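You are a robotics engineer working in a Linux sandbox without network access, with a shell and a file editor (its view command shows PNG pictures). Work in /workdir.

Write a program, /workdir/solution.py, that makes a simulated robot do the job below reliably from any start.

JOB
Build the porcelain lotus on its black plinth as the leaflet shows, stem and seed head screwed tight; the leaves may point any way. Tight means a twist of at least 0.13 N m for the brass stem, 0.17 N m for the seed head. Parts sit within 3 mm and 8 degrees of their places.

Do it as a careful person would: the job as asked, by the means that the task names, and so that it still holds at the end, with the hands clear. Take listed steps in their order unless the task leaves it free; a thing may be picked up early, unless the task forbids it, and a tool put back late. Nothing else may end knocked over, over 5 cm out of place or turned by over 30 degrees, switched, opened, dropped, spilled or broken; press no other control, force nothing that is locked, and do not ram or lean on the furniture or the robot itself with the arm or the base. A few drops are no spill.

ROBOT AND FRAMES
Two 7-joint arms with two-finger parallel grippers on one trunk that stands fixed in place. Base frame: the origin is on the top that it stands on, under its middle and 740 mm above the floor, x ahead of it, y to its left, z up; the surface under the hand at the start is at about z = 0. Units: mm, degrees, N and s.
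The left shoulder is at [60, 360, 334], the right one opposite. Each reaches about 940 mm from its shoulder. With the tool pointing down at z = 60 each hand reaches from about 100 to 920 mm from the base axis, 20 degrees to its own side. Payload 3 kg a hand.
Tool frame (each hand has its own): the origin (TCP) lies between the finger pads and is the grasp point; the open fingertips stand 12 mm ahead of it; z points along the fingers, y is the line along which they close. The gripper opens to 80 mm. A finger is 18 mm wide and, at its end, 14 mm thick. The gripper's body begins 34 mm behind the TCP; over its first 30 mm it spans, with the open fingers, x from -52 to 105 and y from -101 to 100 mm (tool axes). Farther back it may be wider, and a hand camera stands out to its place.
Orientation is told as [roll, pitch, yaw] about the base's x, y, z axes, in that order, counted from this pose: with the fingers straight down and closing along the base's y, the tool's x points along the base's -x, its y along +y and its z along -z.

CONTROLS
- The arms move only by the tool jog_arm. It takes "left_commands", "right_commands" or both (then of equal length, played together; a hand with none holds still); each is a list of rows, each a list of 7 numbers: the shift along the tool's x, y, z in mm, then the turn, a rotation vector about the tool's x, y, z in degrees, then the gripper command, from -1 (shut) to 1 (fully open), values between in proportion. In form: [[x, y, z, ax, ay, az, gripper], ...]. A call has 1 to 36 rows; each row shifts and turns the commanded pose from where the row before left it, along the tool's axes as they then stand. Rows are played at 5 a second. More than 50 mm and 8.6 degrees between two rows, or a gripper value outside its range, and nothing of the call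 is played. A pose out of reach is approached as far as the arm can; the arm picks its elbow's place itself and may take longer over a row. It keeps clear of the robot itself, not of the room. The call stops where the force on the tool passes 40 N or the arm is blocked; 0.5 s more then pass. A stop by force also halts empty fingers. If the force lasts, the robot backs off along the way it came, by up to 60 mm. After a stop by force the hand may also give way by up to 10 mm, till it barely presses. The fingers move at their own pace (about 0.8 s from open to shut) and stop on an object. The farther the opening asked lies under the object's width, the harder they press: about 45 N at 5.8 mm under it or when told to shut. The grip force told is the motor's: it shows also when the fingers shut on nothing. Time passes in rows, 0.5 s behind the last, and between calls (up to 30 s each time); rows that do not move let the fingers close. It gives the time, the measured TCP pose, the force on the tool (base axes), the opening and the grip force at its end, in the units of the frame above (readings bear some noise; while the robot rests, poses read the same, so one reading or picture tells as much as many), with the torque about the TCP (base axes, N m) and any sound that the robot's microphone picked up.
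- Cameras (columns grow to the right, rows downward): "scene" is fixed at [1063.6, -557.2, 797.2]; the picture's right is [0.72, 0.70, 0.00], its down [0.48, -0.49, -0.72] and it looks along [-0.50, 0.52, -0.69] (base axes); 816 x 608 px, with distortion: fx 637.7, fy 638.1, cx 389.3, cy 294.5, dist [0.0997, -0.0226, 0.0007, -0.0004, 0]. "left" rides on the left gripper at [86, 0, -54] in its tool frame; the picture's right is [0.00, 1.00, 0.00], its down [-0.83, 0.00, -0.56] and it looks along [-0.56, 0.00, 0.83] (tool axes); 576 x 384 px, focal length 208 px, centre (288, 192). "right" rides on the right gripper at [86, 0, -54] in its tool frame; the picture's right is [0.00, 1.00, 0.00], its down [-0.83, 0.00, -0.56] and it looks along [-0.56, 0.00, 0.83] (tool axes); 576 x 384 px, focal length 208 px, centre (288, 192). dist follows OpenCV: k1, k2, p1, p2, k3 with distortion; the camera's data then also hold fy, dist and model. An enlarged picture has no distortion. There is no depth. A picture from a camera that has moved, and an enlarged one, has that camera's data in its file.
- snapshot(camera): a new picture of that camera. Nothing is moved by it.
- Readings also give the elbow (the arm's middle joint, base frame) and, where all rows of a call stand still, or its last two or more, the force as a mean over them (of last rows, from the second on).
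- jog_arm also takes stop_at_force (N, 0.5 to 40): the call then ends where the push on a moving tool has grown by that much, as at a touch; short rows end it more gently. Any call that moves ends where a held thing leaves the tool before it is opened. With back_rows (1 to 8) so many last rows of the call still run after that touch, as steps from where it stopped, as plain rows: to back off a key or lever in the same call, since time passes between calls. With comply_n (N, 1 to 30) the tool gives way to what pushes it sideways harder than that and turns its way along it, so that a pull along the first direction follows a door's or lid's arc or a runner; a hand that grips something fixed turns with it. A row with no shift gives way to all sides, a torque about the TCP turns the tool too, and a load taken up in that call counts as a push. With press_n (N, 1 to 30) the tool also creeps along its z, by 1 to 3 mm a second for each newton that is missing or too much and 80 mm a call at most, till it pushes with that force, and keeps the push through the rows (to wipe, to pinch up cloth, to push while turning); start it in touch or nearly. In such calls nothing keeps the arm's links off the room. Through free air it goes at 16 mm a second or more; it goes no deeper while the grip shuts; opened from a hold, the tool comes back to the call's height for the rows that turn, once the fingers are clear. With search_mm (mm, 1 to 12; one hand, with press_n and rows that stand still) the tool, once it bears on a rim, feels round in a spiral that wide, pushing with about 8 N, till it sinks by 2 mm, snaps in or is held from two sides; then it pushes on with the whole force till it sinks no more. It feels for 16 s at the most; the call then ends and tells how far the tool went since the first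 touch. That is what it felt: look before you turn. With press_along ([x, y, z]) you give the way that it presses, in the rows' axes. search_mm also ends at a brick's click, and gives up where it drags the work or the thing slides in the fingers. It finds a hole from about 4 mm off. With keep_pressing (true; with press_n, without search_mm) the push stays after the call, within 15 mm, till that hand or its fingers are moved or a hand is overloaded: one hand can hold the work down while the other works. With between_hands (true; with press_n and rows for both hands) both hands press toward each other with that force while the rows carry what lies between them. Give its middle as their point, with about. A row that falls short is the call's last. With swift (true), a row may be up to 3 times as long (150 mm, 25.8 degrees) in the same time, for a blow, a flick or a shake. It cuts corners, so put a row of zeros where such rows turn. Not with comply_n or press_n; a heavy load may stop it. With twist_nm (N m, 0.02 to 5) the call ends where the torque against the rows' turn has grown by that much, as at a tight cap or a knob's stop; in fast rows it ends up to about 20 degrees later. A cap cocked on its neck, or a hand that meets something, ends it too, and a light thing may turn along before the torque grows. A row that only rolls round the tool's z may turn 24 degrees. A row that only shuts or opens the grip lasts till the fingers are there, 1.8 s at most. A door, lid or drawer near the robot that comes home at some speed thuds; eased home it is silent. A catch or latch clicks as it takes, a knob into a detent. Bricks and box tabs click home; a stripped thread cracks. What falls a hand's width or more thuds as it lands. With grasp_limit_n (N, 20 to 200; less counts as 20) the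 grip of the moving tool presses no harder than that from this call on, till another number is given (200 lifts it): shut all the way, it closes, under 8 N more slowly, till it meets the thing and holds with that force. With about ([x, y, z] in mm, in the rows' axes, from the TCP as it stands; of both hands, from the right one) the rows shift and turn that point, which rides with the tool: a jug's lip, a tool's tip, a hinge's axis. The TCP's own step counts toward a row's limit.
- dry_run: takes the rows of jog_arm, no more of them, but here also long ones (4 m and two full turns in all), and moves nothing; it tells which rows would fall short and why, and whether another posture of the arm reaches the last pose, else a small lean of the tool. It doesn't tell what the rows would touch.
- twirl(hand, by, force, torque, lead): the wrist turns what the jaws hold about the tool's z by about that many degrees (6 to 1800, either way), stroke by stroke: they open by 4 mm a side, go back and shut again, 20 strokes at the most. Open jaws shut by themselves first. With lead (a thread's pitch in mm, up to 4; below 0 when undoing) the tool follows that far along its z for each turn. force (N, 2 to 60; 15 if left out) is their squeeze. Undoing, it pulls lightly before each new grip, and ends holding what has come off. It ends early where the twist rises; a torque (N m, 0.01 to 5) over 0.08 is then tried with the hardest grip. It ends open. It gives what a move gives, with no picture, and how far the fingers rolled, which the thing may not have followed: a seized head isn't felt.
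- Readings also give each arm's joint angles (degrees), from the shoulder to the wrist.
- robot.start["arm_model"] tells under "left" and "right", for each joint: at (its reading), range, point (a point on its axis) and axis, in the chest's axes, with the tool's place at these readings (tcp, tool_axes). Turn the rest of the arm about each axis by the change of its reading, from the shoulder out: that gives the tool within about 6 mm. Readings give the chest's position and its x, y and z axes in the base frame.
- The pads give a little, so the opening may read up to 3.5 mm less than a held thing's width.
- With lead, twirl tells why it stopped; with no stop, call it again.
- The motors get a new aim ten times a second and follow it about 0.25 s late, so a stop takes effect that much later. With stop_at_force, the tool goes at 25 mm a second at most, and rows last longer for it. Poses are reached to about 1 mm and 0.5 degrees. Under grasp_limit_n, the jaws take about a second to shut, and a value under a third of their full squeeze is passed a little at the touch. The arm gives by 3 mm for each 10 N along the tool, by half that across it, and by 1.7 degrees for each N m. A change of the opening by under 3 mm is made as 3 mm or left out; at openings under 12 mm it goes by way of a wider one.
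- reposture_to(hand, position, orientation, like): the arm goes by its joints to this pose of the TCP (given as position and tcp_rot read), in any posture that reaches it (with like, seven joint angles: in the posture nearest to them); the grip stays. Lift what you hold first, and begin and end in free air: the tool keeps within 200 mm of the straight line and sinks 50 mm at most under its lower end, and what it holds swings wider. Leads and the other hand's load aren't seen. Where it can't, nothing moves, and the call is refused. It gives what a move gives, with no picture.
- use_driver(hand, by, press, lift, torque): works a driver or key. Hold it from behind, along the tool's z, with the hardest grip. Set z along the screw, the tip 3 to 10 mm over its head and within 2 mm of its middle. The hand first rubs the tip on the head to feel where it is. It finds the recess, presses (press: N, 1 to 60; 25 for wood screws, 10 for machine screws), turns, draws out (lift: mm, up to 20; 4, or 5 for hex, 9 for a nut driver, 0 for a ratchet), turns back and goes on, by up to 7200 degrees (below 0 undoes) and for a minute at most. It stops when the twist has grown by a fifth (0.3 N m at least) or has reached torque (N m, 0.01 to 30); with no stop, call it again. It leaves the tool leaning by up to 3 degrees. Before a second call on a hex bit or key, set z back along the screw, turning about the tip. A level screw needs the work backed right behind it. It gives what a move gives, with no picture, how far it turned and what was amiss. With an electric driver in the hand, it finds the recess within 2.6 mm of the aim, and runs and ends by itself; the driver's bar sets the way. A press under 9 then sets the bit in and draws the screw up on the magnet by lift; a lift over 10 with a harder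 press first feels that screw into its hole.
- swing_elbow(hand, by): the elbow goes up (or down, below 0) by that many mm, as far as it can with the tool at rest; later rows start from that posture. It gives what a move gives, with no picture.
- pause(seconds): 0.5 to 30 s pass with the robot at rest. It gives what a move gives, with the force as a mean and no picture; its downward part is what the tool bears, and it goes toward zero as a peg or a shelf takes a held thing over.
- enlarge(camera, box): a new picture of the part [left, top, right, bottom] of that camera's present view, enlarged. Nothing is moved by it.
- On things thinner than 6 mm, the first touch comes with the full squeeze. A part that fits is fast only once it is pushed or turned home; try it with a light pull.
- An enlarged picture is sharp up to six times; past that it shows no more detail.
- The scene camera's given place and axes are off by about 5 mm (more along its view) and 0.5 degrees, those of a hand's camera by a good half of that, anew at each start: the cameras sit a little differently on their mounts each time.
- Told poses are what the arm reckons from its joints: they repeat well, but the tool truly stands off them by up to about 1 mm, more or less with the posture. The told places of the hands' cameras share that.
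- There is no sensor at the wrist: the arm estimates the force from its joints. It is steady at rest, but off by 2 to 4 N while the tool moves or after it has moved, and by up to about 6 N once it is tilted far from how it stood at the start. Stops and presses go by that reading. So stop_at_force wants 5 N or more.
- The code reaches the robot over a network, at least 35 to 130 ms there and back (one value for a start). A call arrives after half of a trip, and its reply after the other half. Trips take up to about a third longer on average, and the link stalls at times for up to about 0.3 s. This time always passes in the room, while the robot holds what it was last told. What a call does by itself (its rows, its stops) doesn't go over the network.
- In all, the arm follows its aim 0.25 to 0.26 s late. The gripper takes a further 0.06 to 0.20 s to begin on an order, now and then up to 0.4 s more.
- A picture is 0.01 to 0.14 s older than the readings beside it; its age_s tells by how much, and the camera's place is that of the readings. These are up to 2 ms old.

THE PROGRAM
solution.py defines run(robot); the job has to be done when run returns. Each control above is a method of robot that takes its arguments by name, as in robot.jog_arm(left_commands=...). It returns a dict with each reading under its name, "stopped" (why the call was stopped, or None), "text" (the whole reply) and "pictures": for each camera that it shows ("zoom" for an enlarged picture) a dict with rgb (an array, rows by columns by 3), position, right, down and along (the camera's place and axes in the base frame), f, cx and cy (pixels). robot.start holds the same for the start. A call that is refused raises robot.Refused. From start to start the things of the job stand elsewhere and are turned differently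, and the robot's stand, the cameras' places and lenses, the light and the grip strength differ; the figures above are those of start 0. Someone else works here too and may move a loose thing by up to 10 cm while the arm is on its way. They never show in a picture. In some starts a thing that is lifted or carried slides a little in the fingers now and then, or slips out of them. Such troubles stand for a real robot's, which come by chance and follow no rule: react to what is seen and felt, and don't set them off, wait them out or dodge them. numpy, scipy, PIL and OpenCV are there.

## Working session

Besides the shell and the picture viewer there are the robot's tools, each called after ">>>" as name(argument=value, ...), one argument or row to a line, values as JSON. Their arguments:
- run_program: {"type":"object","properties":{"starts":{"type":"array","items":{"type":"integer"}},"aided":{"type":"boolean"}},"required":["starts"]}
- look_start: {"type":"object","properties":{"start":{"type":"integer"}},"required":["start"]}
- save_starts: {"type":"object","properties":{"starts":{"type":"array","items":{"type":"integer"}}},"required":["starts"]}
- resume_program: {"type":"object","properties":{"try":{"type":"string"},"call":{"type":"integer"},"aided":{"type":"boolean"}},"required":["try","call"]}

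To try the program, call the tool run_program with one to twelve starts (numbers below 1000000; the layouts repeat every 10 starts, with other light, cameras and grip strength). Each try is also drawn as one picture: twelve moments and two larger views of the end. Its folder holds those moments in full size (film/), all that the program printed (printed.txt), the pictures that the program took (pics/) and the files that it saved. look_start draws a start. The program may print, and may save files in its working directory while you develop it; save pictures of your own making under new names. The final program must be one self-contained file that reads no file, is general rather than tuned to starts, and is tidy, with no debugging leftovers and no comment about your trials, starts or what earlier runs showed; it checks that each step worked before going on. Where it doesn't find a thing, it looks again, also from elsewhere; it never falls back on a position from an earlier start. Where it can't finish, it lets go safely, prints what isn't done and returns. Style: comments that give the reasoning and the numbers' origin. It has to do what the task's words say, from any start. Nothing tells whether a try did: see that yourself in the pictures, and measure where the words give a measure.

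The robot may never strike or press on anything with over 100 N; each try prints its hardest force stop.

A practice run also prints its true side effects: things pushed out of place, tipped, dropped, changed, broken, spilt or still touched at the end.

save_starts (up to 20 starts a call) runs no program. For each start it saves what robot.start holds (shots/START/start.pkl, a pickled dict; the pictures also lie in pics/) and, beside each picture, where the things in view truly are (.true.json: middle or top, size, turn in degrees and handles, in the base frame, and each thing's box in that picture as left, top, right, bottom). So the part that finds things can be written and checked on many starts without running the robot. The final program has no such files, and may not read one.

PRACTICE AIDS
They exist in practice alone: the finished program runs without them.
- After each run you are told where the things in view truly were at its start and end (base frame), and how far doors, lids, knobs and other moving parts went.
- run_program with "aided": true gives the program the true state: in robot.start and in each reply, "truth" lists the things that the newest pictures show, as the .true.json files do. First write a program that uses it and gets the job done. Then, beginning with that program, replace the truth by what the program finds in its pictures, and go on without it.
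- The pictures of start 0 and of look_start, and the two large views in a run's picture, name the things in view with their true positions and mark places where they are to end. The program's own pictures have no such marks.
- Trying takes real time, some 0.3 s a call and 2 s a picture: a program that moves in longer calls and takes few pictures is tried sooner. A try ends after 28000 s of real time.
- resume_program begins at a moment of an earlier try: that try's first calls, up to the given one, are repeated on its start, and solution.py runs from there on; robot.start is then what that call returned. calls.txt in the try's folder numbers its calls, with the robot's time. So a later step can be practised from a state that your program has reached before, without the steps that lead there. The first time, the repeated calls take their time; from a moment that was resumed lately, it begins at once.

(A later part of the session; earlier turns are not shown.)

```bash
cd /workdir/work; cat src/job.py
```

```text
# ---------------------------------------------------------------- the job

@dataclass
class Grip:
    height: float           # of the TCP over the part's underside; the fingertips stay off its petals or stalk
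    pitches: tuple          # of the hand against the part's axis, best first
    width: float            # what the jaws read on it
    opening: float          # for the approach
    force: float = 200      # no limit


PUSH = 22       # N on the plinth, which then bears more twist than the pads can give
FIRM = 32       # N; the pads then slip on the stem's foot or the seed head at about twice the twist asked for
# At a pitch of 40 degrees the stem passes the palm, so low parts can be brought near their seats.
GRIPS = {STEM: Grip(155, (0, 40), 8, 30), BEAD: Grip(17.5, (40, 25, 0), 17, 32),
         LARGE_LEAF: Grip(17.5, (40, 25, 0), 17, 32), SMALL_LEAF: Grip(17.5, (40, 25, 0), 17, 32),
         SEPALS: Grip(17.5, (0, 20, 40), 17, 26), WIDEST: Grip(20, (0, 14, -22), 17, 25),
         WIDE: Grip(20.5, (0, 14, -22), 17, 25), NARROW: Grip(22.5, (0, 14, -22), 17, 24),
         SMALLEST: Grip(26, (0, 20, 45), 57, 70, 20),       # too tight for fingers inside: by two opposite tips
         SEED_HEAD: Grip(24, (0, 40, -22), 26, 40, FIRM)}

ORDER = (STEM, BEAD, LARGE_LEAF, BEAD, SMALL_LEAF, BEAD, SEPALS, WIDEST, WIDE, NARROW, SMALLEST, SEED_HEAD)
PETAL_YAWS = {SEPALS: 90, WIDEST: 0, WIDE: 22.5, NARROW: 90, SMALLEST: 0}      # the leaflet's view from above
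DRAG = {SEPALS: 1, WIDEST: 2, WIDE: 3, NARROW: 4, SMALLEST: 5}      # degrees that the seed head takes them along
TURNS, LEAD = {STEM: 4, SEED_HEAD: 6}, 1.25        # from resting on the thread to its stop; M8
FIRST_TURN = 45     # degrees that make a thread catch, so that the part can be let go
TIP_TOP = PLINTH_TOP + STEM_LENGTH
SURE = 0.36         # a part that is there scores 0.45 to 0.9, a wrong guess about 0.25
SHOULDER = TIP_TOP - 13.5       # where the thread ends and the full rod begins
PECKS = [0.75 * np.sqrt(k) * heading(137.5 * k) for k in range(20)]     # a sunflower's spiral, 1.3 mm apart


class Lotus:
    def __init__(self, robot):
        self.hands = [Hand(robot, 'right'), Hand(robot, 'left')]
        self.plinth, self.stack = None, []      # the stack lists the parts that sit

    def other(self, hand):
        return self.hands[hand is self.hands[0]]

    @property
    def level(self):
        """The height at which the next part belongs."""
        return PLINTH_TOP + sum(part.kind.height for part in self.stack)

    def wanted_yaw(self, kind):
        """The leaves point ahead, which leaves both sides free for a hand to hold the plinth."""
        return 0 if kind in LEAVES else wrap(self.plinth.yaw, 90) + PETAL_YAWS[kind] + DRAG[kind]

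    def in_flower(self, points):
        """How many of these points come within 12 mm of the stem or of a part on it."""
        near, z = np.zeros(points.shape[:-1], bool), points[..., 2]
        for part in self.stack:
            kind, base = part.kind, part.place[2]
            radius = kind.size if kind in LEAVES else kind.reach
            middle = self.plinth.place + (kind.reach - radius) * heading(part.yaw)
            within = np.hypot(points[..., 0] - middle[0], points[..., 1] - middle[1]) < radius + 12
            near |= within & (z > base - 12) & (z < base + kind.top + 12)
        return near.sum()

    # ------------------------------------------------ finding

    def fit_plinth(self, view, near):
        """Updates the plinth's pose from a view from the side, where the flower hides little of it."""
        places = near * [1, 1, 0] + grid(steps(33, 3), steps(33, 3), [0])[:, None]
        guesses = [best_pose(PLINTH.shape[::2], [view], places, spins(90, 4), 2.5)]
        if self.plinth:
            guesses.append((self.plinth.place, self.plinth.axes))
        plinth = max((Part(PLINTH, *refine(PLINTH.shape, [view], *guess, FLAT, UP, (4, 3, 2, 1.5, 1, 1))) for guess in guesses),
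                     key=lambda fit: fit.score([view]))
        if plinth.score([view]) > 0.42:     # with one side right it scores 0.35, with two hidden 0.45
            self.plinth = plinth
        return self.plinth is plinth

    def find_plinth(self, hand, survey):
        return any(self.fit_plinth(hand.zoom(spot, 110), spot[0]) for _, spot in survey.spots(PLINTH)[:2])

    def surveys(self, lookout):
        """What both hands see from this lookout."""
        for hand in self.hands:
            hand.to_lookout()
        surveys = {}
        for hand in self.hands:
            hand.to_lookout(lookout)
            surveys[hand] = hand.survey()
        return surveys

    def find(self, kind):
        """Such a part, the hand on its side, and that hand's survey."""
        for lookout in LOOKOUTS:
            surveys = self.surveys(lookout)
            if lookout is LOOKOUTS[0] or self.plinth is None:
                any(self.find_plinth(*pair) for pair in surveys.items())
            if self.plinth is None:
                continue
            spots = [(merit, spot, hand) for hand in self.hands for merit, spot in surveys[hand].spots(kind)
                     if (spot.mean(0) - self.plinth.place)[1] * hand.side > -20 and not self.on_flower(spot[0], surveys[hand].view.eye)]
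            if kind in PETAL_YAWS:          # having slipped out, it may lie on the flower
                spots.append((0, self.plinth.at(self.level + 22) + [[0, -45, 0], [0, 45, 0]], self.hands[LOOKOUTS.index(lookout) % 2]))
            for _, spot, hand in sorted(spots, key=lambda found: -found[0]):
                self.other(hand).to_lookout()
                views = hand.stereo(spot, kind.reach + 22 - 0.5 * kind.size * (kind in LEAVES))
                score, part = recognise(kind, views, spot, surveys[hand].table)
                if score > SURE and (np.hypot(*(part.place - self.plinth.place)[:2]) > 12 or part.place[2] > self.level):
                    surveys[hand].note_edges(views, part)
                    return hand, part, surveys[hand]
        raise Setback(f'no {kind.name} is to be seen')

    def on_flower(self, spot, eye):
        """Whether the line of sight to this spot passes the parts that are on the stem."""
        sight = np.linspace(spot, eye, 60)
        sight = sight[sight[:, 2] < self.level]
        return len(self.stack) > 1 and np.hypot(*(sight - self.plinth.place)[:, :2].T).min() < 30

    # ------------------------------------------------ picking up

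    def grasps(self, part):
        """TCP poses that hold the part so that it can go on the stem, each with a cost."""
        grip, kind = GRIPS[part.kind], part.kind
        facing = np.degrees(np.arctan2(-part.axes[1, 2], -part.axes[0, 2]))     # the yaw at which its top is toward the camera
        if kind is SEED_HEAD and part.tilt > 135:       # to be tipped over, with the camera swinging past the flower
            return [(abs(heading(yaw) @ (part.place - self.plinth.place)), part.at(10.5), attitude(yaw, 45)) for yaw in range(0, 360, 10)]
        if kind is SEED_HEAD and part.tilt > 60:        # leaning so that the hand clears the petals once it is upright
            return [(0, part.at(22) + 3 * UP, R) for R in (attitude(facing, 68 - part.tilt), attitude(facing + 180, 40))]
        if kind is BEAD and part.tilt > 60:
            return [(0, part.at(9) + 3 * UP, attitude(facing + way)) for way in (0, 180)]
        if kind is STEM and part.tilt > 60:
            R = righting(-heading(facing), part.axes[:, 2]) @ attitude(facing)
            return [(abs(length - 95), part.at(length) - 4 * R[:, 2], R) for length in (95, 80, 110)]
        yaws = (part.yaw + steps(30, 10) if kind in LEAVES else           # the blade lies under the hand
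                part.yaw + np.arange(30, 360, 60) if kind is SMALLEST else np.arange(0, 360, 10))
        return [(100 * rank + 0.6 * abs(yaw - part.yaw) * (kind in LEAVES),
                 part.at(grip.height + 0.1 * abs(pitch) * (kind in PETAL_YAWS)),
                 righting(UP, part.axes[:, 2]) @ attitude(yaw, pitch))
                for rank, pitch in enumerate(grip.pitches) for yaw in yaws]

    def choose_grasp(self, hand, part, survey, avoid):
        """The grasp in reach whose way in and out is the clearest, with the wrist well inside its
        range. Near the flower that way may have to pass outward of it."""
        points, choices = hand_points(GRIPS[part.kind].opening), []
        radial = (part.at(part.kind.height) - self.plinth.place) * [1, 1, 0]
        distance = np.linalg.norm(radial)
        outs = [0 * UP] + [way * radial / distance for way in (55, 110) if self.stack and 12 < distance < 190]
        for (cost, p, R), out in product(self.grasps(part), outs):
            back, lifts = -60 * R[:, 2], out + np.outer([14, 70, 130], UP)
            body = p + np.array([0 * UP, back / 3, back, back + out, *lifts])[:, None] + points @ R.T
            yaw, lean = hand.split(R)
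            bearing = np.degrees(np.arctan2(p[1] - 360 * hand.side, p[0] - 60))        # from the shoulder
            wrist = aloft(p + back + out) - 210 * R[:, 2] - [60, 360 * hand.side, 334]
            cost += 100 * max(abs(yaw - bearing + 45 * hand.side) - 140, 0)            # joint 7: 164 either way
            cost += 100 * max(np.linalg.norm(wrist) - 735, 0)                          # stretched at 780
            cost += 3 * survey.crowding(body[:5], part).sum() + 0.2 * abs(yaw - 0.8 * lean[1] * hand.side)
            cost += 50 * self.in_flower(body) + 200 * self.in_flower(part.points + lifts[:, None]) + np.linalg.norm(out)
            cost += 300 * sum(abs(wrap(yaw - before)) < 25 for before in avoid)
            choices.append((cost, p, R, out))
        for _, p, R, out in sorted(choices, key=lambda choice: choice[0])[:60]:
            before = p - 60 * R[:, 2]
            if hand.reaches((aloft(before + out), R), (before + out, R), (p, R), (aloft(p + out), R)):
                return p, R, out
        raise Setback(f'the {part.kind.name} is out of reach')

    def line_up(self, hand, part, survey, avoid):
        """Brings the open hand before the part and looks again: someone may have moved it meanwhile."""
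        hand.opening, tried = GRIPS[part.kind].opening, list(avoid)
        for _ in range(3):
            hand.rise()
            p, R, out = self.choose_grasp(hand, part, survey, tried)
            avoid.append(hand.split(R)[0])
            hand.come_down(p - 60 * R[:, 2], R, out)
            view = hand.zoom(part.points, 10)
            seen = from_near_by(view, part)
            if seen.score([view]) < SURE:
                break
            if seen.axes[:, 2] @ part.axes[:, 2] < 0 and part.kind is BEAD:
                seen = seen.reversed()
            if seen.axes[:, 2] @ part.axes[:, 2] > np.cos(np.radians(6)):
                turned = righting(part.axes[:, 2], seen.axes[:, 2])
                return seen, seen.place + turned @ (p - part.place), turned @ R
            part = seen
        raise Setback(f'the {part.kind.name} is no longer where it was')

    def pick_up(self, hand, part, survey, avoid):
        kind, grip = part.kind, GRIPS[part.kind]
        seen, p, R = self.line_up(hand, part, survey, avoid)
        hand.move((p - 35 * R[:, 2], R))
        if not (hand.go((p - 3 * R[:, 2], R), stop_at_force=10) and hand.settle(p, R)):
            hand.go((p - 60 * R[:, 2], R), step=20)
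            raise Setback(f'something is in the way to the {kind.name}')

        hand.grip(0, grasp_limit_n=grip.force)
        if kind in BOWLS:       # nearly shut, the fingers reach deeper into it and get more of the hub
            hand.grip(hand.width + 3.5)
            hand.go((hand.p + (grip.height - 17) * R[:, 2], R), stop_at_force=6)
            hand.grip(0)
        if abs(hand.width - grip.width) > 4:
            hand.let_go()
            raise Setback(f'the jaws did not close on the {kind.name}')
        if kind is BEAD and seen.axes[:, 2] @ R[:, 0] < -0.9:
            seen = seen.reversed()
        hand.held, hand.source = seen.seen_from(hand.p, hand.R), (hand.p, hand.R, hand.outward)
        hand.held.place[1] -= hand.held.at(-hand.held.place @ hand.held.axes[:, 2])[1]      # the jaws centre it
        hand.move((hand.p + 14 * UP, hand.R), step=10)
        hand.rise()

    def put_back(self, hand):
        """Sets the held part down where it came from; the stem, whose peg is hard to meet, on the plinth."""
        p, R, out = hand.source
        if hand.held.kind is STEM:
            R = hand.upright(0)
            p = self.plinth.at(PLINTH_TOP - 5) + [0, 33 * hand.side, 0] - R @ hand.held.place
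        hand.rise()
        hand.come_down(p + (14 if out.any() else 35) * UP, R, out)
        for _ in range(3):
            if hand.go((p, R), stop_at_force=7) or 'blocked' not in hand.reply['stopped']:
                break
        hand.let_go()

    def tip_over(self, hand):
        """The hand cannot turn a part right over above the table, so it lays it on its side first."""
        p, R, out = hand.source
        hand.come_down(p + 3 * UP, R @ turn([0, 1, 0], -70), out)
        hand.let_go(14)
        raise Setback('the seed head lay upside down')

    # ------------------------------------------------ threading

    def threading_axes(self, hand):
        """Tool axes that hold the part upright and turned as it is to sit."""
        kind = hand.held.kind
        yaw = 0.8 * hand.pitch_needed * hand.side + FIRST_TURN / 2 * (kind in TURNS)      # a leaning hand comes from its own side
        if kind in LEAVES or kind in PETAL_YAWS:
            yaw += wrap(self.wanted_yaw(kind) - hand.held.moved(0, hand.upright(yaw)).yaw, kind.period)
        return hand.upright(yaw)

    def sight_post(self, hand):
        """The foot of the upright through the stud or the stem's tip, as this hand sees it."""
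        shape, base = (TIP, PLINTH_TOP * UP) if self.stack else (STUD, 0 * UP)
        view = hand.zoom(self.plinth.place + base + shape[0, 2] * UP, 22)
        places = self.plinth.place + base + grid(steps(8, 0.8), steps(8, 0.8), [0])
        place, axes = refine(shape, [view], *best_pose(shape, [view], places, LEVEL, 0.7), FLAT, reaches=(1, 1, 0.6, 0.4))
        if scores(shape, [view], place[None], LEVEL, 0.3)[0] > SURE:
            return place - base

    def approach(self, hand, top):
        """Looks at the post from 60 mm aside, where the held part does not hide it, then hovers over it."""
        for lookout in LOOKOUTS:
            R = self.threading_axes(hand)
            yaw = hand.split(R)[0]
            aside, steep = self.plinth.place + 60 * heading(yaw), attitude(yaw, np.clip(hand.pitch_needed, 0, 40))
            over = top + 12 + 12 * (hand.held.kind is STEM)         # which may have slid a long way
            hand.move((aloft(aside), steep), (aside + over * UP - R @ hand.held.place, steep), step=35)
            post = self.sight_post(hand)
            if post is not None:
                self.plinth.place = post
                hand.look_in_hand()
                R = self.threading_axes(hand)
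                hand.move((post + (top + 12) * UP - R @ hand.held.place, R))
                return
            hand.rise()         # the plinth may have been moved
            hand.move((np.array([500, 330 * hand.side, TRAVEL + 60]), steep))
            self.other(hand).to_lookout(lookout)
            self.find_plinth(self.other(hand), self.other(hand).survey())
            self.other(hand).to_lookout()
        raise Setback('the top of the stem is not to be seen')

    def feel_foot(self, hand):
        """Touches the stud beside the foot's hole, which tells how far the stem hangs from the hand."""
        p, R = hand.p, hand.R
        hand.move((p + 6.5 * R[:, 1], R))
        if not hand.go((hand.p - 22 * UP, R), stop_at_force=7):
            hand.held.place = hand.held.at(STUD_TOP - hand.held.moved(hand.p, hand.R).place[2])
        hand.move((hand.p + 8 * UP, R), (p * [1, 1, 0] + (hand.p[2] + 8) * UP, R))

    def lowest_base(self, hand):
        """How low the held part can be brought: onto its seat, unless the stem's tip meets the
        hand or the hand meets the parts below before that."""
        kind = hand.held.kind
        if kind in TURNS:
            return self.level + TURNS[kind] * LEAD - 0.5 * (kind is SEED_HEAD)
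        body = (hand_points(hand.width) - hand.held.place) @ hand.held.axes
        radius, below = np.hypot(body[:, 0], body[:, 1]), self.stack[-1].kind
        tops = self.level + (below.top - below.height) * (below is not STEM)
        return max(self.level, tops + 4 - body[radius > kind.size, 2].min(), TIP_TOP + 4 - body[radius < 6, 2].min(initial=TIP_TOP))

    def peck(self, hand, p, R, ledge, spread):
        """Lowers the held part, whose underside is at z = 0 for the TCP place p, past this ledge. Where
        it catches there, it is lifted and tried again in a spiral. Gives the p at which it went by."""
        lowest, above = self.lowest_base(hand), ledge + 4
        for tried in p + spread * np.array(PECKS):
            hand.settle(tried + above * UP, R)
            arrived = hand.go((tried + (lowest - 3 * (hand.held.kind in TURNS)) * UP, R), stop_at_force=7)
            base = hand.p[2] - p[2]
            if arrived or base < max((ledge + lowest) / 2, ledge - 7):
                return tried
            above = base + 3
            hand.move((hand.p + 3 * UP, R))

    def thread(self, hand):
        """Brings the held part down over the stud or the stem. These take it only from about 1 mm
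        off, and the stem's shoulder from half that."""
        kind = hand.held.kind
        top = TIP_TOP if self.stack else STUD_TOP
        for _ in range(3):
            self.approach(hand, top)
            if kind is STEM:
                self.feel_foot(hand)
            hand.look_in_hand()
            R = self.threading_axes(hand)
            p = self.plinth.place - R @ hand.held.place
            passed = self.peck(hand, p, R, top, 1)
            if passed is not None and kind not in TURNS and hand.p[2] - p[2] > SHOULDER - 2.5:
                passed = self.peck(hand, passed, R, SHOULDER, 0.45)
            if passed is not None:
                return
            hand.move((hand.p * [1, 1, 0] + (p[2] + top + 12) * UP, R), step=10)
        raise Setback(f'the {kind.name} does not go on')

    def put_on(self, hand, part, survey, avoid):
        kind = part.kind
        self.pick_up(hand, part, survey, avoid)
        if kind is SEED_HEAD and part.tilt > 135:
            self.tip_over(hand)
        self.thread(hand)
        if kind in TURNS:
            self.plinth.place = hand.held.moved(hand.p, hand.R).place * [1, 1, 0]
            hand.swivel(self.plinth.place, FIRST_TURN, FIRST_TURN * LEAD / 360)
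        hand.let_go(5 if kind in BOWLS else 8)

    def side_view(self, hand, wanted):
        """A view of the plinth and the stem, in which heights show against the plinth."""
        R = turn([1, 0, 0], -30 * hand.side) @ attitude(0, 20)
        hand.opening = 80.0
        hand.move((self.plinth.place + [-20, 230 * hand.side, 370] - R @ hand.lens_place, R))
        return hand.zoom(np.vstack([self.plinth.points, wanted.points, self.plinth.at(TIP_TOP + 25)]), 12)

    def inspect(self, hand, kind, level):
        """The pose of such a part on the stem, at this level or above; None if neither hand sees it there."""
        for hand in (hand, self.other(hand)):
            self.other(hand).to_lookout()
            view = self.side_view(hand, Part(kind, self.plinth.at(level), np.eye(3)))
            if not self.fit_plinth(view, self.plinth.place):
                any(self.find_plinth(*pair) for pair in self.surveys(LOOKOUTS[0]).items())
                continue
            heights = np.arange(level - 6, level + 14 if kind in TURNS else TIP_TOP, 1.5)
            places = self.plinth.place + grid(steps(1, 1), [0], heights)[:, None]
            pose = best_pose(kind.shape[::2], [view], places, spins(kind.period, 4), 1.2)
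            pose = refine(kind.shape, [view], *pose, np.eye(3)[::2], UP if kind.period else ())
            if kind in PETAL_YAWS:          # the leaves' weight tilts the loose rings by 4 degrees
                pose = refine(kind.shape, [view], *pose, np.eye(3)[::2], np.eye(3))
            if Part(kind, *pose).score([view]) > SURE:
                return Part(kind, *pose)

    def turn_ring(self, hand, ring, degrees):
        """Turns a seated ring clockwise. The smallest is taken by two tips. The stem keeps the hand
        from the others' hubs, so the fingers go down on both sides of one petal and take it along."""
        kind, grip = ring.kind, GRIPS[ring.kind]
        yaw = 75 * hand.side + wrap(ring.yaw - 75 * hand.side, kind.period)
        if kind is SMALLEST:
            hand.opening = grip.opening
            hand.come_down(ring.at(grip.height + 25), attitude(yaw - 90 * hand.side))
            hand.move((ring.at(grip.height), hand.R), stop_at_force=8)
            hand.grip(0, grasp_limit_n=grip.force)
            hand.roll(degrees)
            hand.let_go()
            return
        R = attitude(yaw, 22 * (kind is SEPALS))        # so low down, the camera has to lean away from the stem
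        tip, play = ring.at(kind.top) + (kind.reach - 4) * heading(yaw), np.sign(degrees) * 80 / kind.reach     # 1.4 mm
        hand.opening = np.radians(kind.period) * kind.reach - 18        # from notch to notch, less a finger
        hand.come_down(tip + 18 * UP, R)
        hand.go((tip - UP, R), stop_at_force=6)
        hand.move((hand.p + UP, R))
        hand.swivel(ring.place, degrees + play)
        hand.swivel(ring.place, -play)
        hand.rise()

    def true_up(self, hand):
        """Sees to it that the topmost ring is turned as in the leaflet, which shows best from above."""
        kind = self.stack[-1].kind
        for _ in range(4):
            near = self.plinth.at(self.level - kind.height)
            hand.opening = 80.0
            hand.move(hand.camera_at(self.plinth.at(TRAVEL + 125), 34))
            view = hand.zoom(near + kind.top * UP, kind.reach + 10)
            places = near + grid(steps(6, 1.5), steps(6, 1.5), [0])[:, None]
            pose = best_pose(kind.shape, [view], places, spins(kind.period, 3), 1.2)
            ring = Part(kind, *refine(kind.shape, [view], *pose, FLAT, UP))
            error = wrap(ring.yaw - self.wanted_yaw(kind), kind.period)
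            if ring.score([view]) < SURE or abs(error) < 4:
                return
            self.turn_ring(hand, ring, error)
        print(f'The {kind.name} may be left turned by {error:.0f} degrees')

    # ------------------------------------------------ screwing

    def hold_plinth(self, hand):
        """The plinth is loose and would turn along. Both fingertips press on it, far apart, with the
        hand lying low under the other one: near the middle, or as near as the petals let the camera."""
        hand.opening, known = 68.0, self.plinth.place
        hand.move((self.plinth.at(210) + 150 * heading(90 * hand.side), attitude(90 * hand.side, 69)))
        if not self.fit_plinth(hand.zoom(self.plinth.points, 25), known):
            raise Setback('the plinth is no longer where it was')
        if np.linalg.norm(self.plinth.place - known) < 9:       # within what this view can tell
            self.plinth.place = known
        yaw, near = 80 * hand.side + wrap(self.plinth.yaw - 80 * hand.side, 90), 55 if self.stack else 28
        hand.move(*[(self.plinth.at(z) + r * heading(yaw), attitude(yaw, 69)) for r, z in ((150, 170), (95, 80), (near, 49))])
        hand.outward = 58 * heading(yaw) + 90 * UP      # back the same way, clear of the leaves
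        hand.go((hand.p - 14 * UP, hand.R), step=1.4, stop_at_force=8)
        self.keep_pressing(hand, hand.reply)

    def keep_pressing(self, hand, reply):
        """Takes up the push on the plinth unless this reply shows it: an overload ends it."""
        for _ in range(4):
            if reply[hand.name + '_force'][2] > 0.7 * PUSH:
                return
            hand.play([[0] * 6] * 6, press_n=PUSH, press_along=[float(v) for v in -UP @ hand.R], keep_pressing=True)
            reply = hand.reply
        raise Setback('the plinth cannot be held')

    def stroke(self, hand, part, degrees, sink):
        """Grips the part from above, turns it, and looks where it then stands."""
        grip, R = GRIPS[part.kind], attitude(135 - 85 * hand.side)      # 270 degrees from joint 7's other end
        hand.settle(part.at(grip.height), R)
        self.keep_pressing(self.other(hand), hand.reply)
        hand.grip(0, grasp_limit_n=FIRM)
        if abs(hand.width - grip.width) > 4:
            raise Setback(f'the jaws did not close on the {part.kind.name}')
        hand.roll(degrees, sink)
        hand.grip(grip.width + 14)
        hand.roll(-degrees)
        return hand.look_at(Part(part.kind, part.at(-sink), part.axes))

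    def screw(self, hand, kind, height):
        """Screws the part down by this height, and then tight."""
        helper, grip, R = self.other(hand), GRIPS[kind], attitude(135 - 85 * hand.side)
        self.hold_plinth(helper)
        part = Part(kind, self.plinth.at(self.level + height), np.eye(3))
        hand.opening = grip.width + 30
        hand.move((aloft(part.place) + 10 * UP, R))
        hand.move((part.at(grip.height), R), stop_at_force=10)
        part = hand.look_at(part)
        count = int(np.ceil((360 * height / LEAD + 25) / 270))
        for _ in range(count):
            part = self.stroke(hand, part, (360 * height / LEAD + 25) / count, height / count)
        if kind is STEM:
            hand.rise()
            self.tighten_foot(hand, part.place * [1, 1, 0], helper.split(helper.R)[0] + 180 * hand.side + 12)
        else:
            self.tighten_head(hand, part)
            hand.rise()
        self.release_plinth(helper)

    def release_plinth(self, hand):
        hand.move((hand.p + 12 * UP, hand.R))
        hand.let_go()

    def tighten_foot(self, hand, post, yaw):
        """The pads slip on the 8 mm rod at about the twist asked for; on the 24 mm foot they give more."""
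        R = attitude(yaw, 68)
        p, back = post + (PLINTH_TOP + 16) * UP + 6.5 * heading(yaw), 45 * heading(yaw)
        hand.opening = 36.0
        hand.move((aloft(p + 2.7 * back), R), (p + back + 40 * UP, R), (p + back, R))
        hand.move((p + back / 20, R), stop_at_force=12)
        for _ in range(3):
            hand.settle(p, R)
            self.keep_pressing(self.other(hand), hand.reply)
            hand.grip(0, grasp_limit_n=FIRM)
            if abs(hand.width - 24) > 4:
                raise Setback("the jaws did not close on the stem's foot")
            hand.swivel(post, 24)
            hand.grip(36)
        hand.move((p, R), (p + back, R), (p + back + 40 * UP, R), (aloft(p + 2.7 * back), R))

    def tighten_head(self, hand, head):
        """The wrist's torque is too rough a gauge. The head is tight, and the stem with it, once
        the seeds stand still while the pads slip round it."""
        for _ in range(12):
            before, head = head, self.stroke(hand, head, 22, 0)
            followed = wrap(before.yaw - head.yaw - 11, SEED_HEAD.period) + 11
            if followed < 3:
                return
            if followed > 12:
                head = self.stroke(hand, head, 180, 0.3)
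        raise Setback('the seed head does not come tight')

    # ------------------------------------------------ the whole

    def add(self, kind):
        """Puts the next part on. After each attempt, what is seen on the stem decides how to go on."""
        hand, part, avoid = self.hands[0], None, []
        for _ in range(8):
            done = kind not in TURNS
            try:
                if part is None:
                    hand, loose, survey = self.find(kind)
                    if self.stack and self.stack[-1].kind in PETAL_YAWS and loose.place[2] < self.level - 40:
                        self.true_up(hand)      # only now, as a part that slips out may turn it
                    self.put_on(hand, loose, survey, avoid)
                elif kind not in TURNS:     # it hangs on the stem
                    self.put_on(hand, part, self.surveys(LOOKOUTS[0])[hand], avoid)
                if kind in TURNS:
                    height = part.place[2] - self.level + 0.5 if part else (TURNS[kind] - FIRST_TURN / 360) * LEAD
                    self.screw(hand, kind, max(height, 0))
                    done = True
            except Setback as setback:
                print(setback)
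                self.clear_hands()
            if self.plinth is None:
                break
            part = self.inspect(hand, kind, self.level)
            if done and part and abs(part.place[2] - self.level) < (2.5 if kind in TURNS else 4):
                self.stack.append(part)
                return
        raise Setback(f'the {kind.name} could not be brought to its place')

    def clear_hands(self):
        """Puts down what is held and takes both hands out of the way, whatever happens meanwhile."""
        for hand in 3 * self.hands:
            try:
                if hand.held:
                    self.put_back(hand)
                elif hand.reply[hand.name + '_force'][2] > 0.5 * PUSH:
                    self.release_plinth(hand)
                if hand.p[2] < TRAVEL - 5:
                    hand.let_go()
                hand.to_lookout()
            except Setback as setback:
                print(setback)

    def build(self):
        for hand in self.hands:
            hand.calibrate()
        for kind in ORDER:
            self.add(kind)


def run(robot):
    lotus = Lotus(robot)
    try:
        lotus.build()
    except (Setback, robot.Refused) as reason:
        print('Stopped:', reason)
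        print('Not done:', ', '.join(kind.name for kind in ORDER[len(lotus.stack):]))
    lotus.clear_hands()
```

```bash
cd /workdir/work; cat src/dev.py; echo -----; cat src/x_shuf.py; echo ------; cat src/x_sab.py; echo -----; cat jl.py show.py; nproc; free -g
```

```text
# ---- development logging
import pickle, functools, traceback, time as _time
_LOG, _TXT, _CTX = [], open('log.txt', 'w'), ['']
np.set_printoptions(suppress=True, precision=2, linewidth=200)
_NAMES = {"leaf's hub": 'leaf', 'plinth': 'plinth', 'stem': 'brass', 'bead': 'bead', 'large leaf': 'large', 'small leaf': 'small lotus', 'sepal ring': 'sepal', 'widest ring': 'widest',
          'wide ring': 'wide p', 'narrow ring': 'narrow', 'smallest ring': 'smallest', 'seed head': 'seed'}
_ST = dict(clock=0, truth=None)
def note(*a):
    print(f"[{_ST['clock']:6.1f}]", *a, file=_TXT, flush=True)
def _ps(p): return f'{p.kind.name} {p.place} ax {np.degrees(p.axes[:, 2])} yaw {p.yaw:.1f}'
def _tr(kind, near):
    T = [t for t in _ST['truth'] or [] if _NAMES[kind.name] in t['name']]
    if not T: return ''
    t = min(T, key=lambda t: np.linalg.norm(np.array(t['centre']) - near)); return f"TRUE {t['centre']} yaw {t['yaw']} tilt {t['tilt']}"
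class _Spy:
    def __init__(s, robot): s._r = robot
    def __getattr__(s, n):
        f = getattr(s._r, n)
        if n in ('start', 'Refused'): return f
        def g(**k):
            r = f(**k)
            _ST['clock'] = r.get('clock', _ST['clock'])
            if _ST['clock'] > _ST.get('cap', 2000): raise RuntimeError('clock cap')
            if r.get('truth'): _ST['truth'] = r['truth']
            if n == 'jog_arm':
                h = 'left' if 'left_commands' in k else 'right'
                snd = [l for l in r['text'].split('\n') if 'sound' in l.lower()]
                _LOG.append(dict(tag='jog', ctx=_CTX[-1], hand=h, clock=r['clock'], rows=k[h + '_commands'], opts={a: b for a, b in k.items() if 'commands' not in a},
                                 r={a: b for a, b in r.items() if a not in ('pictures', 'truth')}))
                if r['stopped'] or snd or 'short' in r['text']: note('   jog', _CTX[-1], h, (r['stopped'] or '')[:60], snd, [l[:90] for l in r['text'].split('\n') if 'short' in l], r[h + '_position'], r[h + '_force'], r[h + '_width'])
            return r
        return g
def _wrap(owner, name, after=None):
    f = owner[name] if isinstance(owner, dict) else getattr(owner, name)
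    @functools.wraps(f)
    def g(*a, **k):
        _CTX.append(name)
        try:
            r = f(*a, **k)
        except Setback as e:
            if not hasattr(e, 'told'): e.told = note('SETBACK in', name, e)
            raise
        finally:
            _CTX.pop()
        if after: after(r, *a, **k)
        return r
    owner.__setitem__(name, g) if isinstance(owner, dict) else setattr(owner, name, g)
def _pic(pic, hand, box=None):
    d = {k: v for k, v in pic.items() if k != 'rgb'}; d['png'] = cv2.imencode('.jpg', pic['rgb'], [1, 96, cv2.IMWRITE_JPEG_SAMPLING_FACTOR, cv2.IMWRITE_JPEG_SAMPLING_FACTOR_444])[1]
    _ST['n'] = _ST.get('n', -1) + 1
    _LOG.append(dict(tag='pic', n=_ST['n'], ctx='/'.join(_CTX[1:]), hand=hand.name, p=hand.p.copy(), R=hand.R.copy(), width=hand.width, mount=hand.mount, pic=d, truth=_ST['truth'], clock=_ST['clock'],
                     held=hand.held and (hand.held.kind.name, hand.held.place.copy(), hand.held.axes.copy()), step=_ST.get('step')))
_wrap(Hand, 'picture', _pic)
_wrap(Hand, 'calibrate', lambda r, h: note('mount', h.name, h.mount))
_score = Part.score
def _sc(p, views):
    s = _score(p, views); _ST['score'] = s
    if _CTX[-1] not in ('recognise', 'part_in_hand'): note(f"  #{_ST['n']} {_CTX[-1]} {s:.2f}", _ps(p), _tr(p.kind, p.place))
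    return s
Part.score = _sc
_wrap(globals(), 'recognise', lambda r, kind, views, near, table: note(f"  #{_ST['n']} recognise {kind.name} at {near.mean(0)} {r[0]:.2f}", r[1] and _ps(r[1]), _tr(kind, near.mean(0))))
_wrap(globals(), 'part_in_hand', lambda r, *a: note(f"  #{_ST['n']} look_in_hand {r[0]:.2f}", _ps(r[1]), _tr(r[1].kind, r[1].place)))
_wrap(globals(), 'stem_in_hand')
_wrap(Hand, 'look_in_hand', lambda r, h: note('    held', _ps(h.held), 'w', h.width))
_wrap(Lotus, 'choose_grasp', lambda r, s, h, *a: note('  grasp', h.name, r[0], round(h.split(r[1])[0]), h.split(r[1])[1], 'out', r[2]))
_wrap(Lotus, 'pick_up', lambda r, s, h, *a: note('    picked', _ps(h.held), 'w', h.width, h.reply[h.name + '_grasp_force']))
_wrap(Lotus, 'sight_post', lambda r, s, h: note(f"  #{_ST['n']} post", r, 'plinth', s.plinth.place))
_wrap(Lotus, 'thread', lambda r, s, h: note('  threaded base', h.held.moved(h.p, h.R).place, 'lowest', round(s.lowest_base(h), 1), 'tcp', h.p, round(h.split(h.R)[0]), h.split(h.R)[1], h.reply[h.name + '_force']))
def _tq(r, h, *a):
    note('    turn', h.name, round(a[-2] if len(a) > 2 else a[-1] if np.ndim(a[0]) else a[0]), 'T', h.reply[h.name + '_ft_torque'], 'F', h.reply[h.name + '_force'], h.reply[h.name + '_grasp_force'], h.width, h.p)
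_wrap(Hand, 'swivel', _tq); _wrap(Arm, 'roll', lambda r, h, *a: a[0] > 0 and _tq(r, h, *a))
_wrap(Lotus, 'hold_plinth', lambda r, s, h: note('  hold', h.name, h.p, h.reply[h.name + '_force']))
_wrap(Lotus, 'feel_foot', lambda r, s, h: note('    felt', _ps(h.held)))
for _n in ('find', 'find_plinth', 'fit_plinth', 'inspect', 'screw', 'tighten_foot', 'tighten_head', 'put_back', 'clear_hands', 'approach', 'line_up', 'true_up'): _wrap(Lotus, _n)
for _n in ('survey', 'let_go', 'look_at'): _wrap(Hand, _n)
_add = Lotus.add
def _add2(s, kind, *a):
    pickle.dump(_LOG, open('log.pkl', 'wb'))
    _ST['step'] = (len(s.stack), kind.name); note('==', len(s.stack), kind.name, 'elbows', [h.reply[h.name + '_elbow'] for h in s.hands]); return _add(s, kind, *a)
Lotus.add = _add2
def _all(tag):
    note('ALL', tag, ' '.join(f"{t['name'][:10].replace(' ', '_')}:{t['centre'][2]:.0f}/{t['yaw']:.0f}/{t['tilt']}" for t in _ST['truth'] or [] if abs(t['centre'][1]) < 130 and 'leaflet' not in t['name']))
_wrap(Lotus, 'side_view', lambda r, s, h, k: _all('inspect'))
_wrap(Lotus, 'turn_ring', lambda r, s, h, ring, d: note('  TURN_RING', ring.kind.name, round(d, 1)))
_wrap(Lotus, 'stroke', lambda r, s, *a: s.stack and _all('stroke'))
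_run = run
def run(robot):
    try:
        _run(_Spy(robot))
        note('END')
    except Exception:
        note(traceback.format_exc()); print(traceback.format_exc()[-600:])
    finally:
        pickle.dump(_LOG, open('log.pkl', 'wb'))
-----

# ---- shuffle test: parts are put down anywhere and have to be found and picked again
import os as _os, random as _random
_START = int(_os.getcwd().rsplit('start', 1)[-1]) if 'start' in _os.getcwd() else -1
if 2000 <= _START < 3000:
    _ST['cap'] = 1500
    _rng, _SEEN, _ONLY = _random.Random(_START), {}, [None]
    _wrap(Hand, 'survey', lambda r, h: _SEEN.__setitem__(h.name, _ST['truth']))
    _spots = Survey.spots
    def _spots2(s, kind):
        found = _spots(s, kind)
        return [f for f in found if np.hypot(*(f[1][0] - _ONLY[0])[:2]) < 30] if kind is BEAD and _ONLY[0] is not None else found
    Survey.spots = _spots2
    def _things(): return [t for T in _SEEN.values() for t in T]
    def _target(s, hand, kind):
        boards = [t for t in _things() if 'board' in t['name'] and t['centre'][1] * hand.side > 0]
        for _ in range(400):
            c = np.array([_rng.uniform(215, 700 - 0.5 * kind.size * (kind.size > 15)), s.plinth.place[1] + hand.side * _rng.uniform(120, 470), 0])
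            if boards and _rng.random() < 0.55:
                b = boards[0]; half = np.array(b['size']) / 2; q = np.array([_rng.uniform(-1, 1), _rng.uniform(-1, 1), 0]) * half; k = _rng.randrange(2)
                q[k] = _rng.choice([-1, 1]) * (half[k] + _rng.uniform(-6, 18)); c = (b['centre'] + turn(UP, b['yaw']) @ q) * [1, 1, 0]
            if c[0] > 700 - kind.size * 0.5 or (c[0] < 300 + kind.size and abs(c[1] - s.plinth.place[1]) < 160 + kind.size): continue
            if np.hypot(*(c - s.plinth.place)[:2]) < 90 + kind.size: continue
            yaw = _rng.uniform(-180, 180); hub_ = c - (kind.reach - kind.size) * heading(yaw) * (kind in LEAVES)
            ok = True
            for t in _things():
                if any(w in t['name'] for w in ('board', 'leaflet', 'plinth', 'brass')) or np.hypot(*(t['centre'] - hand.source[0])[:2]) < (55 if kind in LEAVES else 20) and _NAMES[kind.name] in t['name']: continue
                r = max(t['size'][:2]) / 2
                if np.hypot(*(t['centre'] - c)[:2]) < r + kind.size + 18 or np.hypot(*(t['centre'] - hub_)[:2]) < r + 40: ok = False
            if not ok or np.hypot(*(c - [395, s.plinth.place[1] - 220, 0])[:2]) < kind.reach + 12: continue
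            if hand.pitch_needed > 55 or hand.pitch_needed < -25:
                R = turn(UP, yaw) @ hand.source[1]; p = hub_ + (hand.source[0][2] % 10 + 22) * UP
            else:
                R = hand.upright(yaw if kind in LEAVES else _rng.uniform(-40, 40) if abs(hand.pitch_needed) > 10 else yaw)
                if kind in (BEAD, SEED_HEAD) and _rng.random() < 0.35: R = turn(heading(_rng.uniform(0, 360)), 9) @ R @ turn([0, 1, 0], -45 if hand.pitch_needed > 20 else 45); hub_ = hub_ + _rng.uniform(6, 25) * UP
                p = hub_ + 11 * UP - R @ hand.held.place
            y = hand.split(R)[0]; bearing = np.degrees(np.arctan2(p[1] - 360 * hand.side, p[0] - 60))
            if abs(y - bearing + 45 * hand.side) > 135: continue
            if (p + hand_points(20) @ R.T)[:, 0].min() < 300 and abs(p[1] - s.plinth.place[1]) < 290: continue
            if hand.reaches((aloft(p), R), (p, R)): return p, R, c
    def _cycle(s, kind, where):
        avoid, log = [], []
        _ONLY[0] = where if kind is BEAD else None
        for attempt in range(5):
            try:
                if kind is BEAD and where is not None:
                    s.surveys(LOOKOUTS[0]); T = [t for t in _things() if 'bead' in t['name']]
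                    _ONLY[0] = np.array(min(T, key=lambda t: np.hypot(*(t['centre'] - where)[:2]))['centre'])
                hand, part, survey = s.find(kind)
                if not log: log.append(_tr(kind, part.place) + f' est tilt {part.tilt:.0f}')
                s.pick_up(hand, part, survey, avoid)
                if kind is SEED_HEAD and part.tilt > 135: s.tip_over(hand)
                hand.look_in_hand()
                T = [t for t in _ST['truth'] if _NAMES[kind.name] in t['name']]; est = hand.held.moved(hand.p, hand.R)
                t = min(T, key=lambda t: np.linalg.norm(t['centre'] - hand.p))
                log.append(f"OK pitch {hand.pitch_needed:.0f} dtilt {est.tilt - t['tilt']:.0f} err {(est.at(kind.top / 2) + heading(t['yaw']) * {LARGE_LEAF: 46.5, SMALL_LEAF: 35.5, NARROW: 2, SEPALS: 3.1}.get(kind, 0) - t['centre']).round(1)}")
                if kind is SEED_HEAD and part.tilt > 60:
                    real = s.stack; s.stack = real + [Part(k, s.plinth.at(-100), np.eye(3)) for k in ORDER[1:-1]]
                    try:
                        s.thread(hand); log.append('threaded')
                    finally:
                        s.stack = real
                    hand.move((hand.p + 30 * UP, hand.R)); hand.rise()
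                target = _target(s, hand, kind)
                note('CYCLE', kind.name, attempt, ' | '.join(log))
                if target is None:
                    s.put_back(hand); return where
                p, R, c = target
                try:
                    hand.come_down(p + 25 * UP, R); hand.go((p, R), stop_at_force=7); hand.let_go(6)
                except Setback as e:
                    note('  placing:', e); s.clear_hands()
                return c
            except Setback as e:
                if not log: log.append(_tr(kind, where if where is not None else 0 * UP) or str([(t['centre'], t['tilt']) for t in _things() if _NAMES[kind.name] in t['name']]))
                log.append(str(e).replace(kind.name, '')[:34]); s.clear_hands()
                if 'to be seen' in str(e): break
        note('CYCLE', kind.name, 'FAILED', ' | '.join(log)); return False
    def _build(s):
        for hand in s.hands: hand.calibrate()
        _ST['step'] = (0, 'stem'); s.put_on(*s.find(STEM), []); s.stack.append(Part(STEM, s.plinth.at(35), np.eye(3)))
        kinds = [SEED_HEAD, BEAD] + _rng.sample([LARGE_LEAF, SMALL_LEAF, SEPALS, WIDEST, WIDE, NARROW, SMALLEST], 3); where = {}
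        for n in range(30):
            kinds = [k for k in kinds if where.get(k) is not False]
            if not kinds or _ST['clock'] > 950: break
            kind = kinds[n % len(kinds)]; _ST['step'] = (n, kind.name); note('==', n, kind.name)
            where[kind] = _cycle(s, kind, where.get(kind))
    Lotus.build = _build
------

# ---- sabotage: lets each part fall once on its way, in starts whose number is in the range
import os as _os, random as _random
_START = int(_os.getcwd().rsplit('start', 1)[-1]) if 'start' in _os.getcwd() else -1
note('cwd', _os.getcwd())
if 1000 <= _START < 2000:
    _ST['cap'] = 2600
    _rng, _dropped, _approach = _random.Random(_START), set(), Lotus.approach
    def _ap2(s, hand, top):
        kind = hand.held.kind
        odds = {BEAD: 0.25, STEM: _START % 100 < 3, LARGE_LEAF: 0.5, SMALL_LEAF: 0.5}.get(kind, 1)
        first = len(s.stack) not in _dropped; _dropped.add(len(s.stack))
        if first and _rng.random() < odds:
            R = s.threading_axes(hand); yaw = hand.split(R)[0]
            rows = hand.rows([(aloft(s.plinth.place + 60 * heading(yaw)), attitude(yaw, min(hand.pitch_needed, 40)))], 35, 8)
            k = _rng.randrange(len(rows) + 1)
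            if _rng.random() < 0.2 and kind in PETAL_YAWS:
                hand.move((aloft(s.plinth.place + 60 * heading(yaw)), attitude(yaw, min(hand.pitch_needed, 40))), step=35)
                rows = hand.rows([(s.plinth.at(top + 12) - R @ hand.held.place, R)], 12, 8); k = _rng.randrange(1, len(rows) + 1)
            rows = [[*map(float, r), -1.0 if i < k else (hand.width + 6) / 40 - 1] for i, r in enumerate(rows + [[0] * 6] * 2)][:k + 3]
            hand.read(hand.robot.jog_arm(**{hand.name + '_commands': rows}))
            note('SAB', kind.name, k, 'at', hand.p, 'from stem', np.hypot(*(hand.p - s.plinth.place)[:2]).round())
            hand.grip(0)
        return _approach(s, hand, top)
    Lotus.approach = _ap2
    _add3 = Lotus.add
    def _add4(s, kind):
        try:
            return _add3(s, kind)
        except Setback as e:
            note('SKIPPED', kind.name, e); s.clear_hands()
            if kind is STEM: raise
            _dropped.discard(len(s.stack))
    Lotus.add = _add4
    _find = Lotus.find
    def _find2(s, kind):
        try:
            return _find(s, kind)
        except Setback:
            note('LOST', [(t['centre'], t['tilt']) for t in _ST['truth'] if _NAMES[kind.name] in t['name']])
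            raise RuntimeError('lost')
    Lotus.find = _find2
    def _add5(s, kind):
        try:
            return _add4(s, kind)
        except RuntimeError as e:
            if str(e) != 'lost' or kind is STEM: raise
            note('SKIPPED', kind.name); _dropped.discard(len(s.stack))
    Lotus.add = _add5
    _screw = Lotus.screw
    def _screw2(s, hand, kind, height):
        if kind is SEED_HEAD and len(s.stack) < 11: raise RuntimeError('short stack')
        return _screw(s, hand, kind, height)
    Lotus.screw = _screw2
-----
import sys; from dat import *
np.set_printoptions(suppress=True, precision=1, linewidth=200)
run,s,t0,t1=int(sys.argv[1]),int(sys.argv[2]),float(sys.argv[3]),float(sys.argv[4])
for e in jogs(run,s):
    if t0<=e['clock']<=t1:
        h=e['hand'];r=e['r']; rows=np.array(e['rows'])
        print(f"{e['clock']:6.1f}",e['ctx'][:10],h[0],len(rows),rows[:,:6].sum(0),round((rows[-1,6]+1)*40,1),e['opts'] or '', '->',r[h+'_position'],r[h+'_tcp_rot'],'F',r[h+'_force'],r[h+'_width'],(r['stopped'] or '')[-30:])
from lib import *
run,s=int(sys.argv[1]),int(sys.argv[2]); P=pics(run,s); ns=[int(a) for a in sys.argv[3:]]
mont([bgr(P[n],f"{n} {P[n]['ctx'].split('/')[-1]}") for n in ns],'a.png',min(len(ns),4) if len(ns)!=6 else 3,400 if len(ns)>6 else 480)
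2
               total        used        free      shared  buff/cache   available
Mem:               3           0           3           0           0           3
Swap:              0           0           0
```

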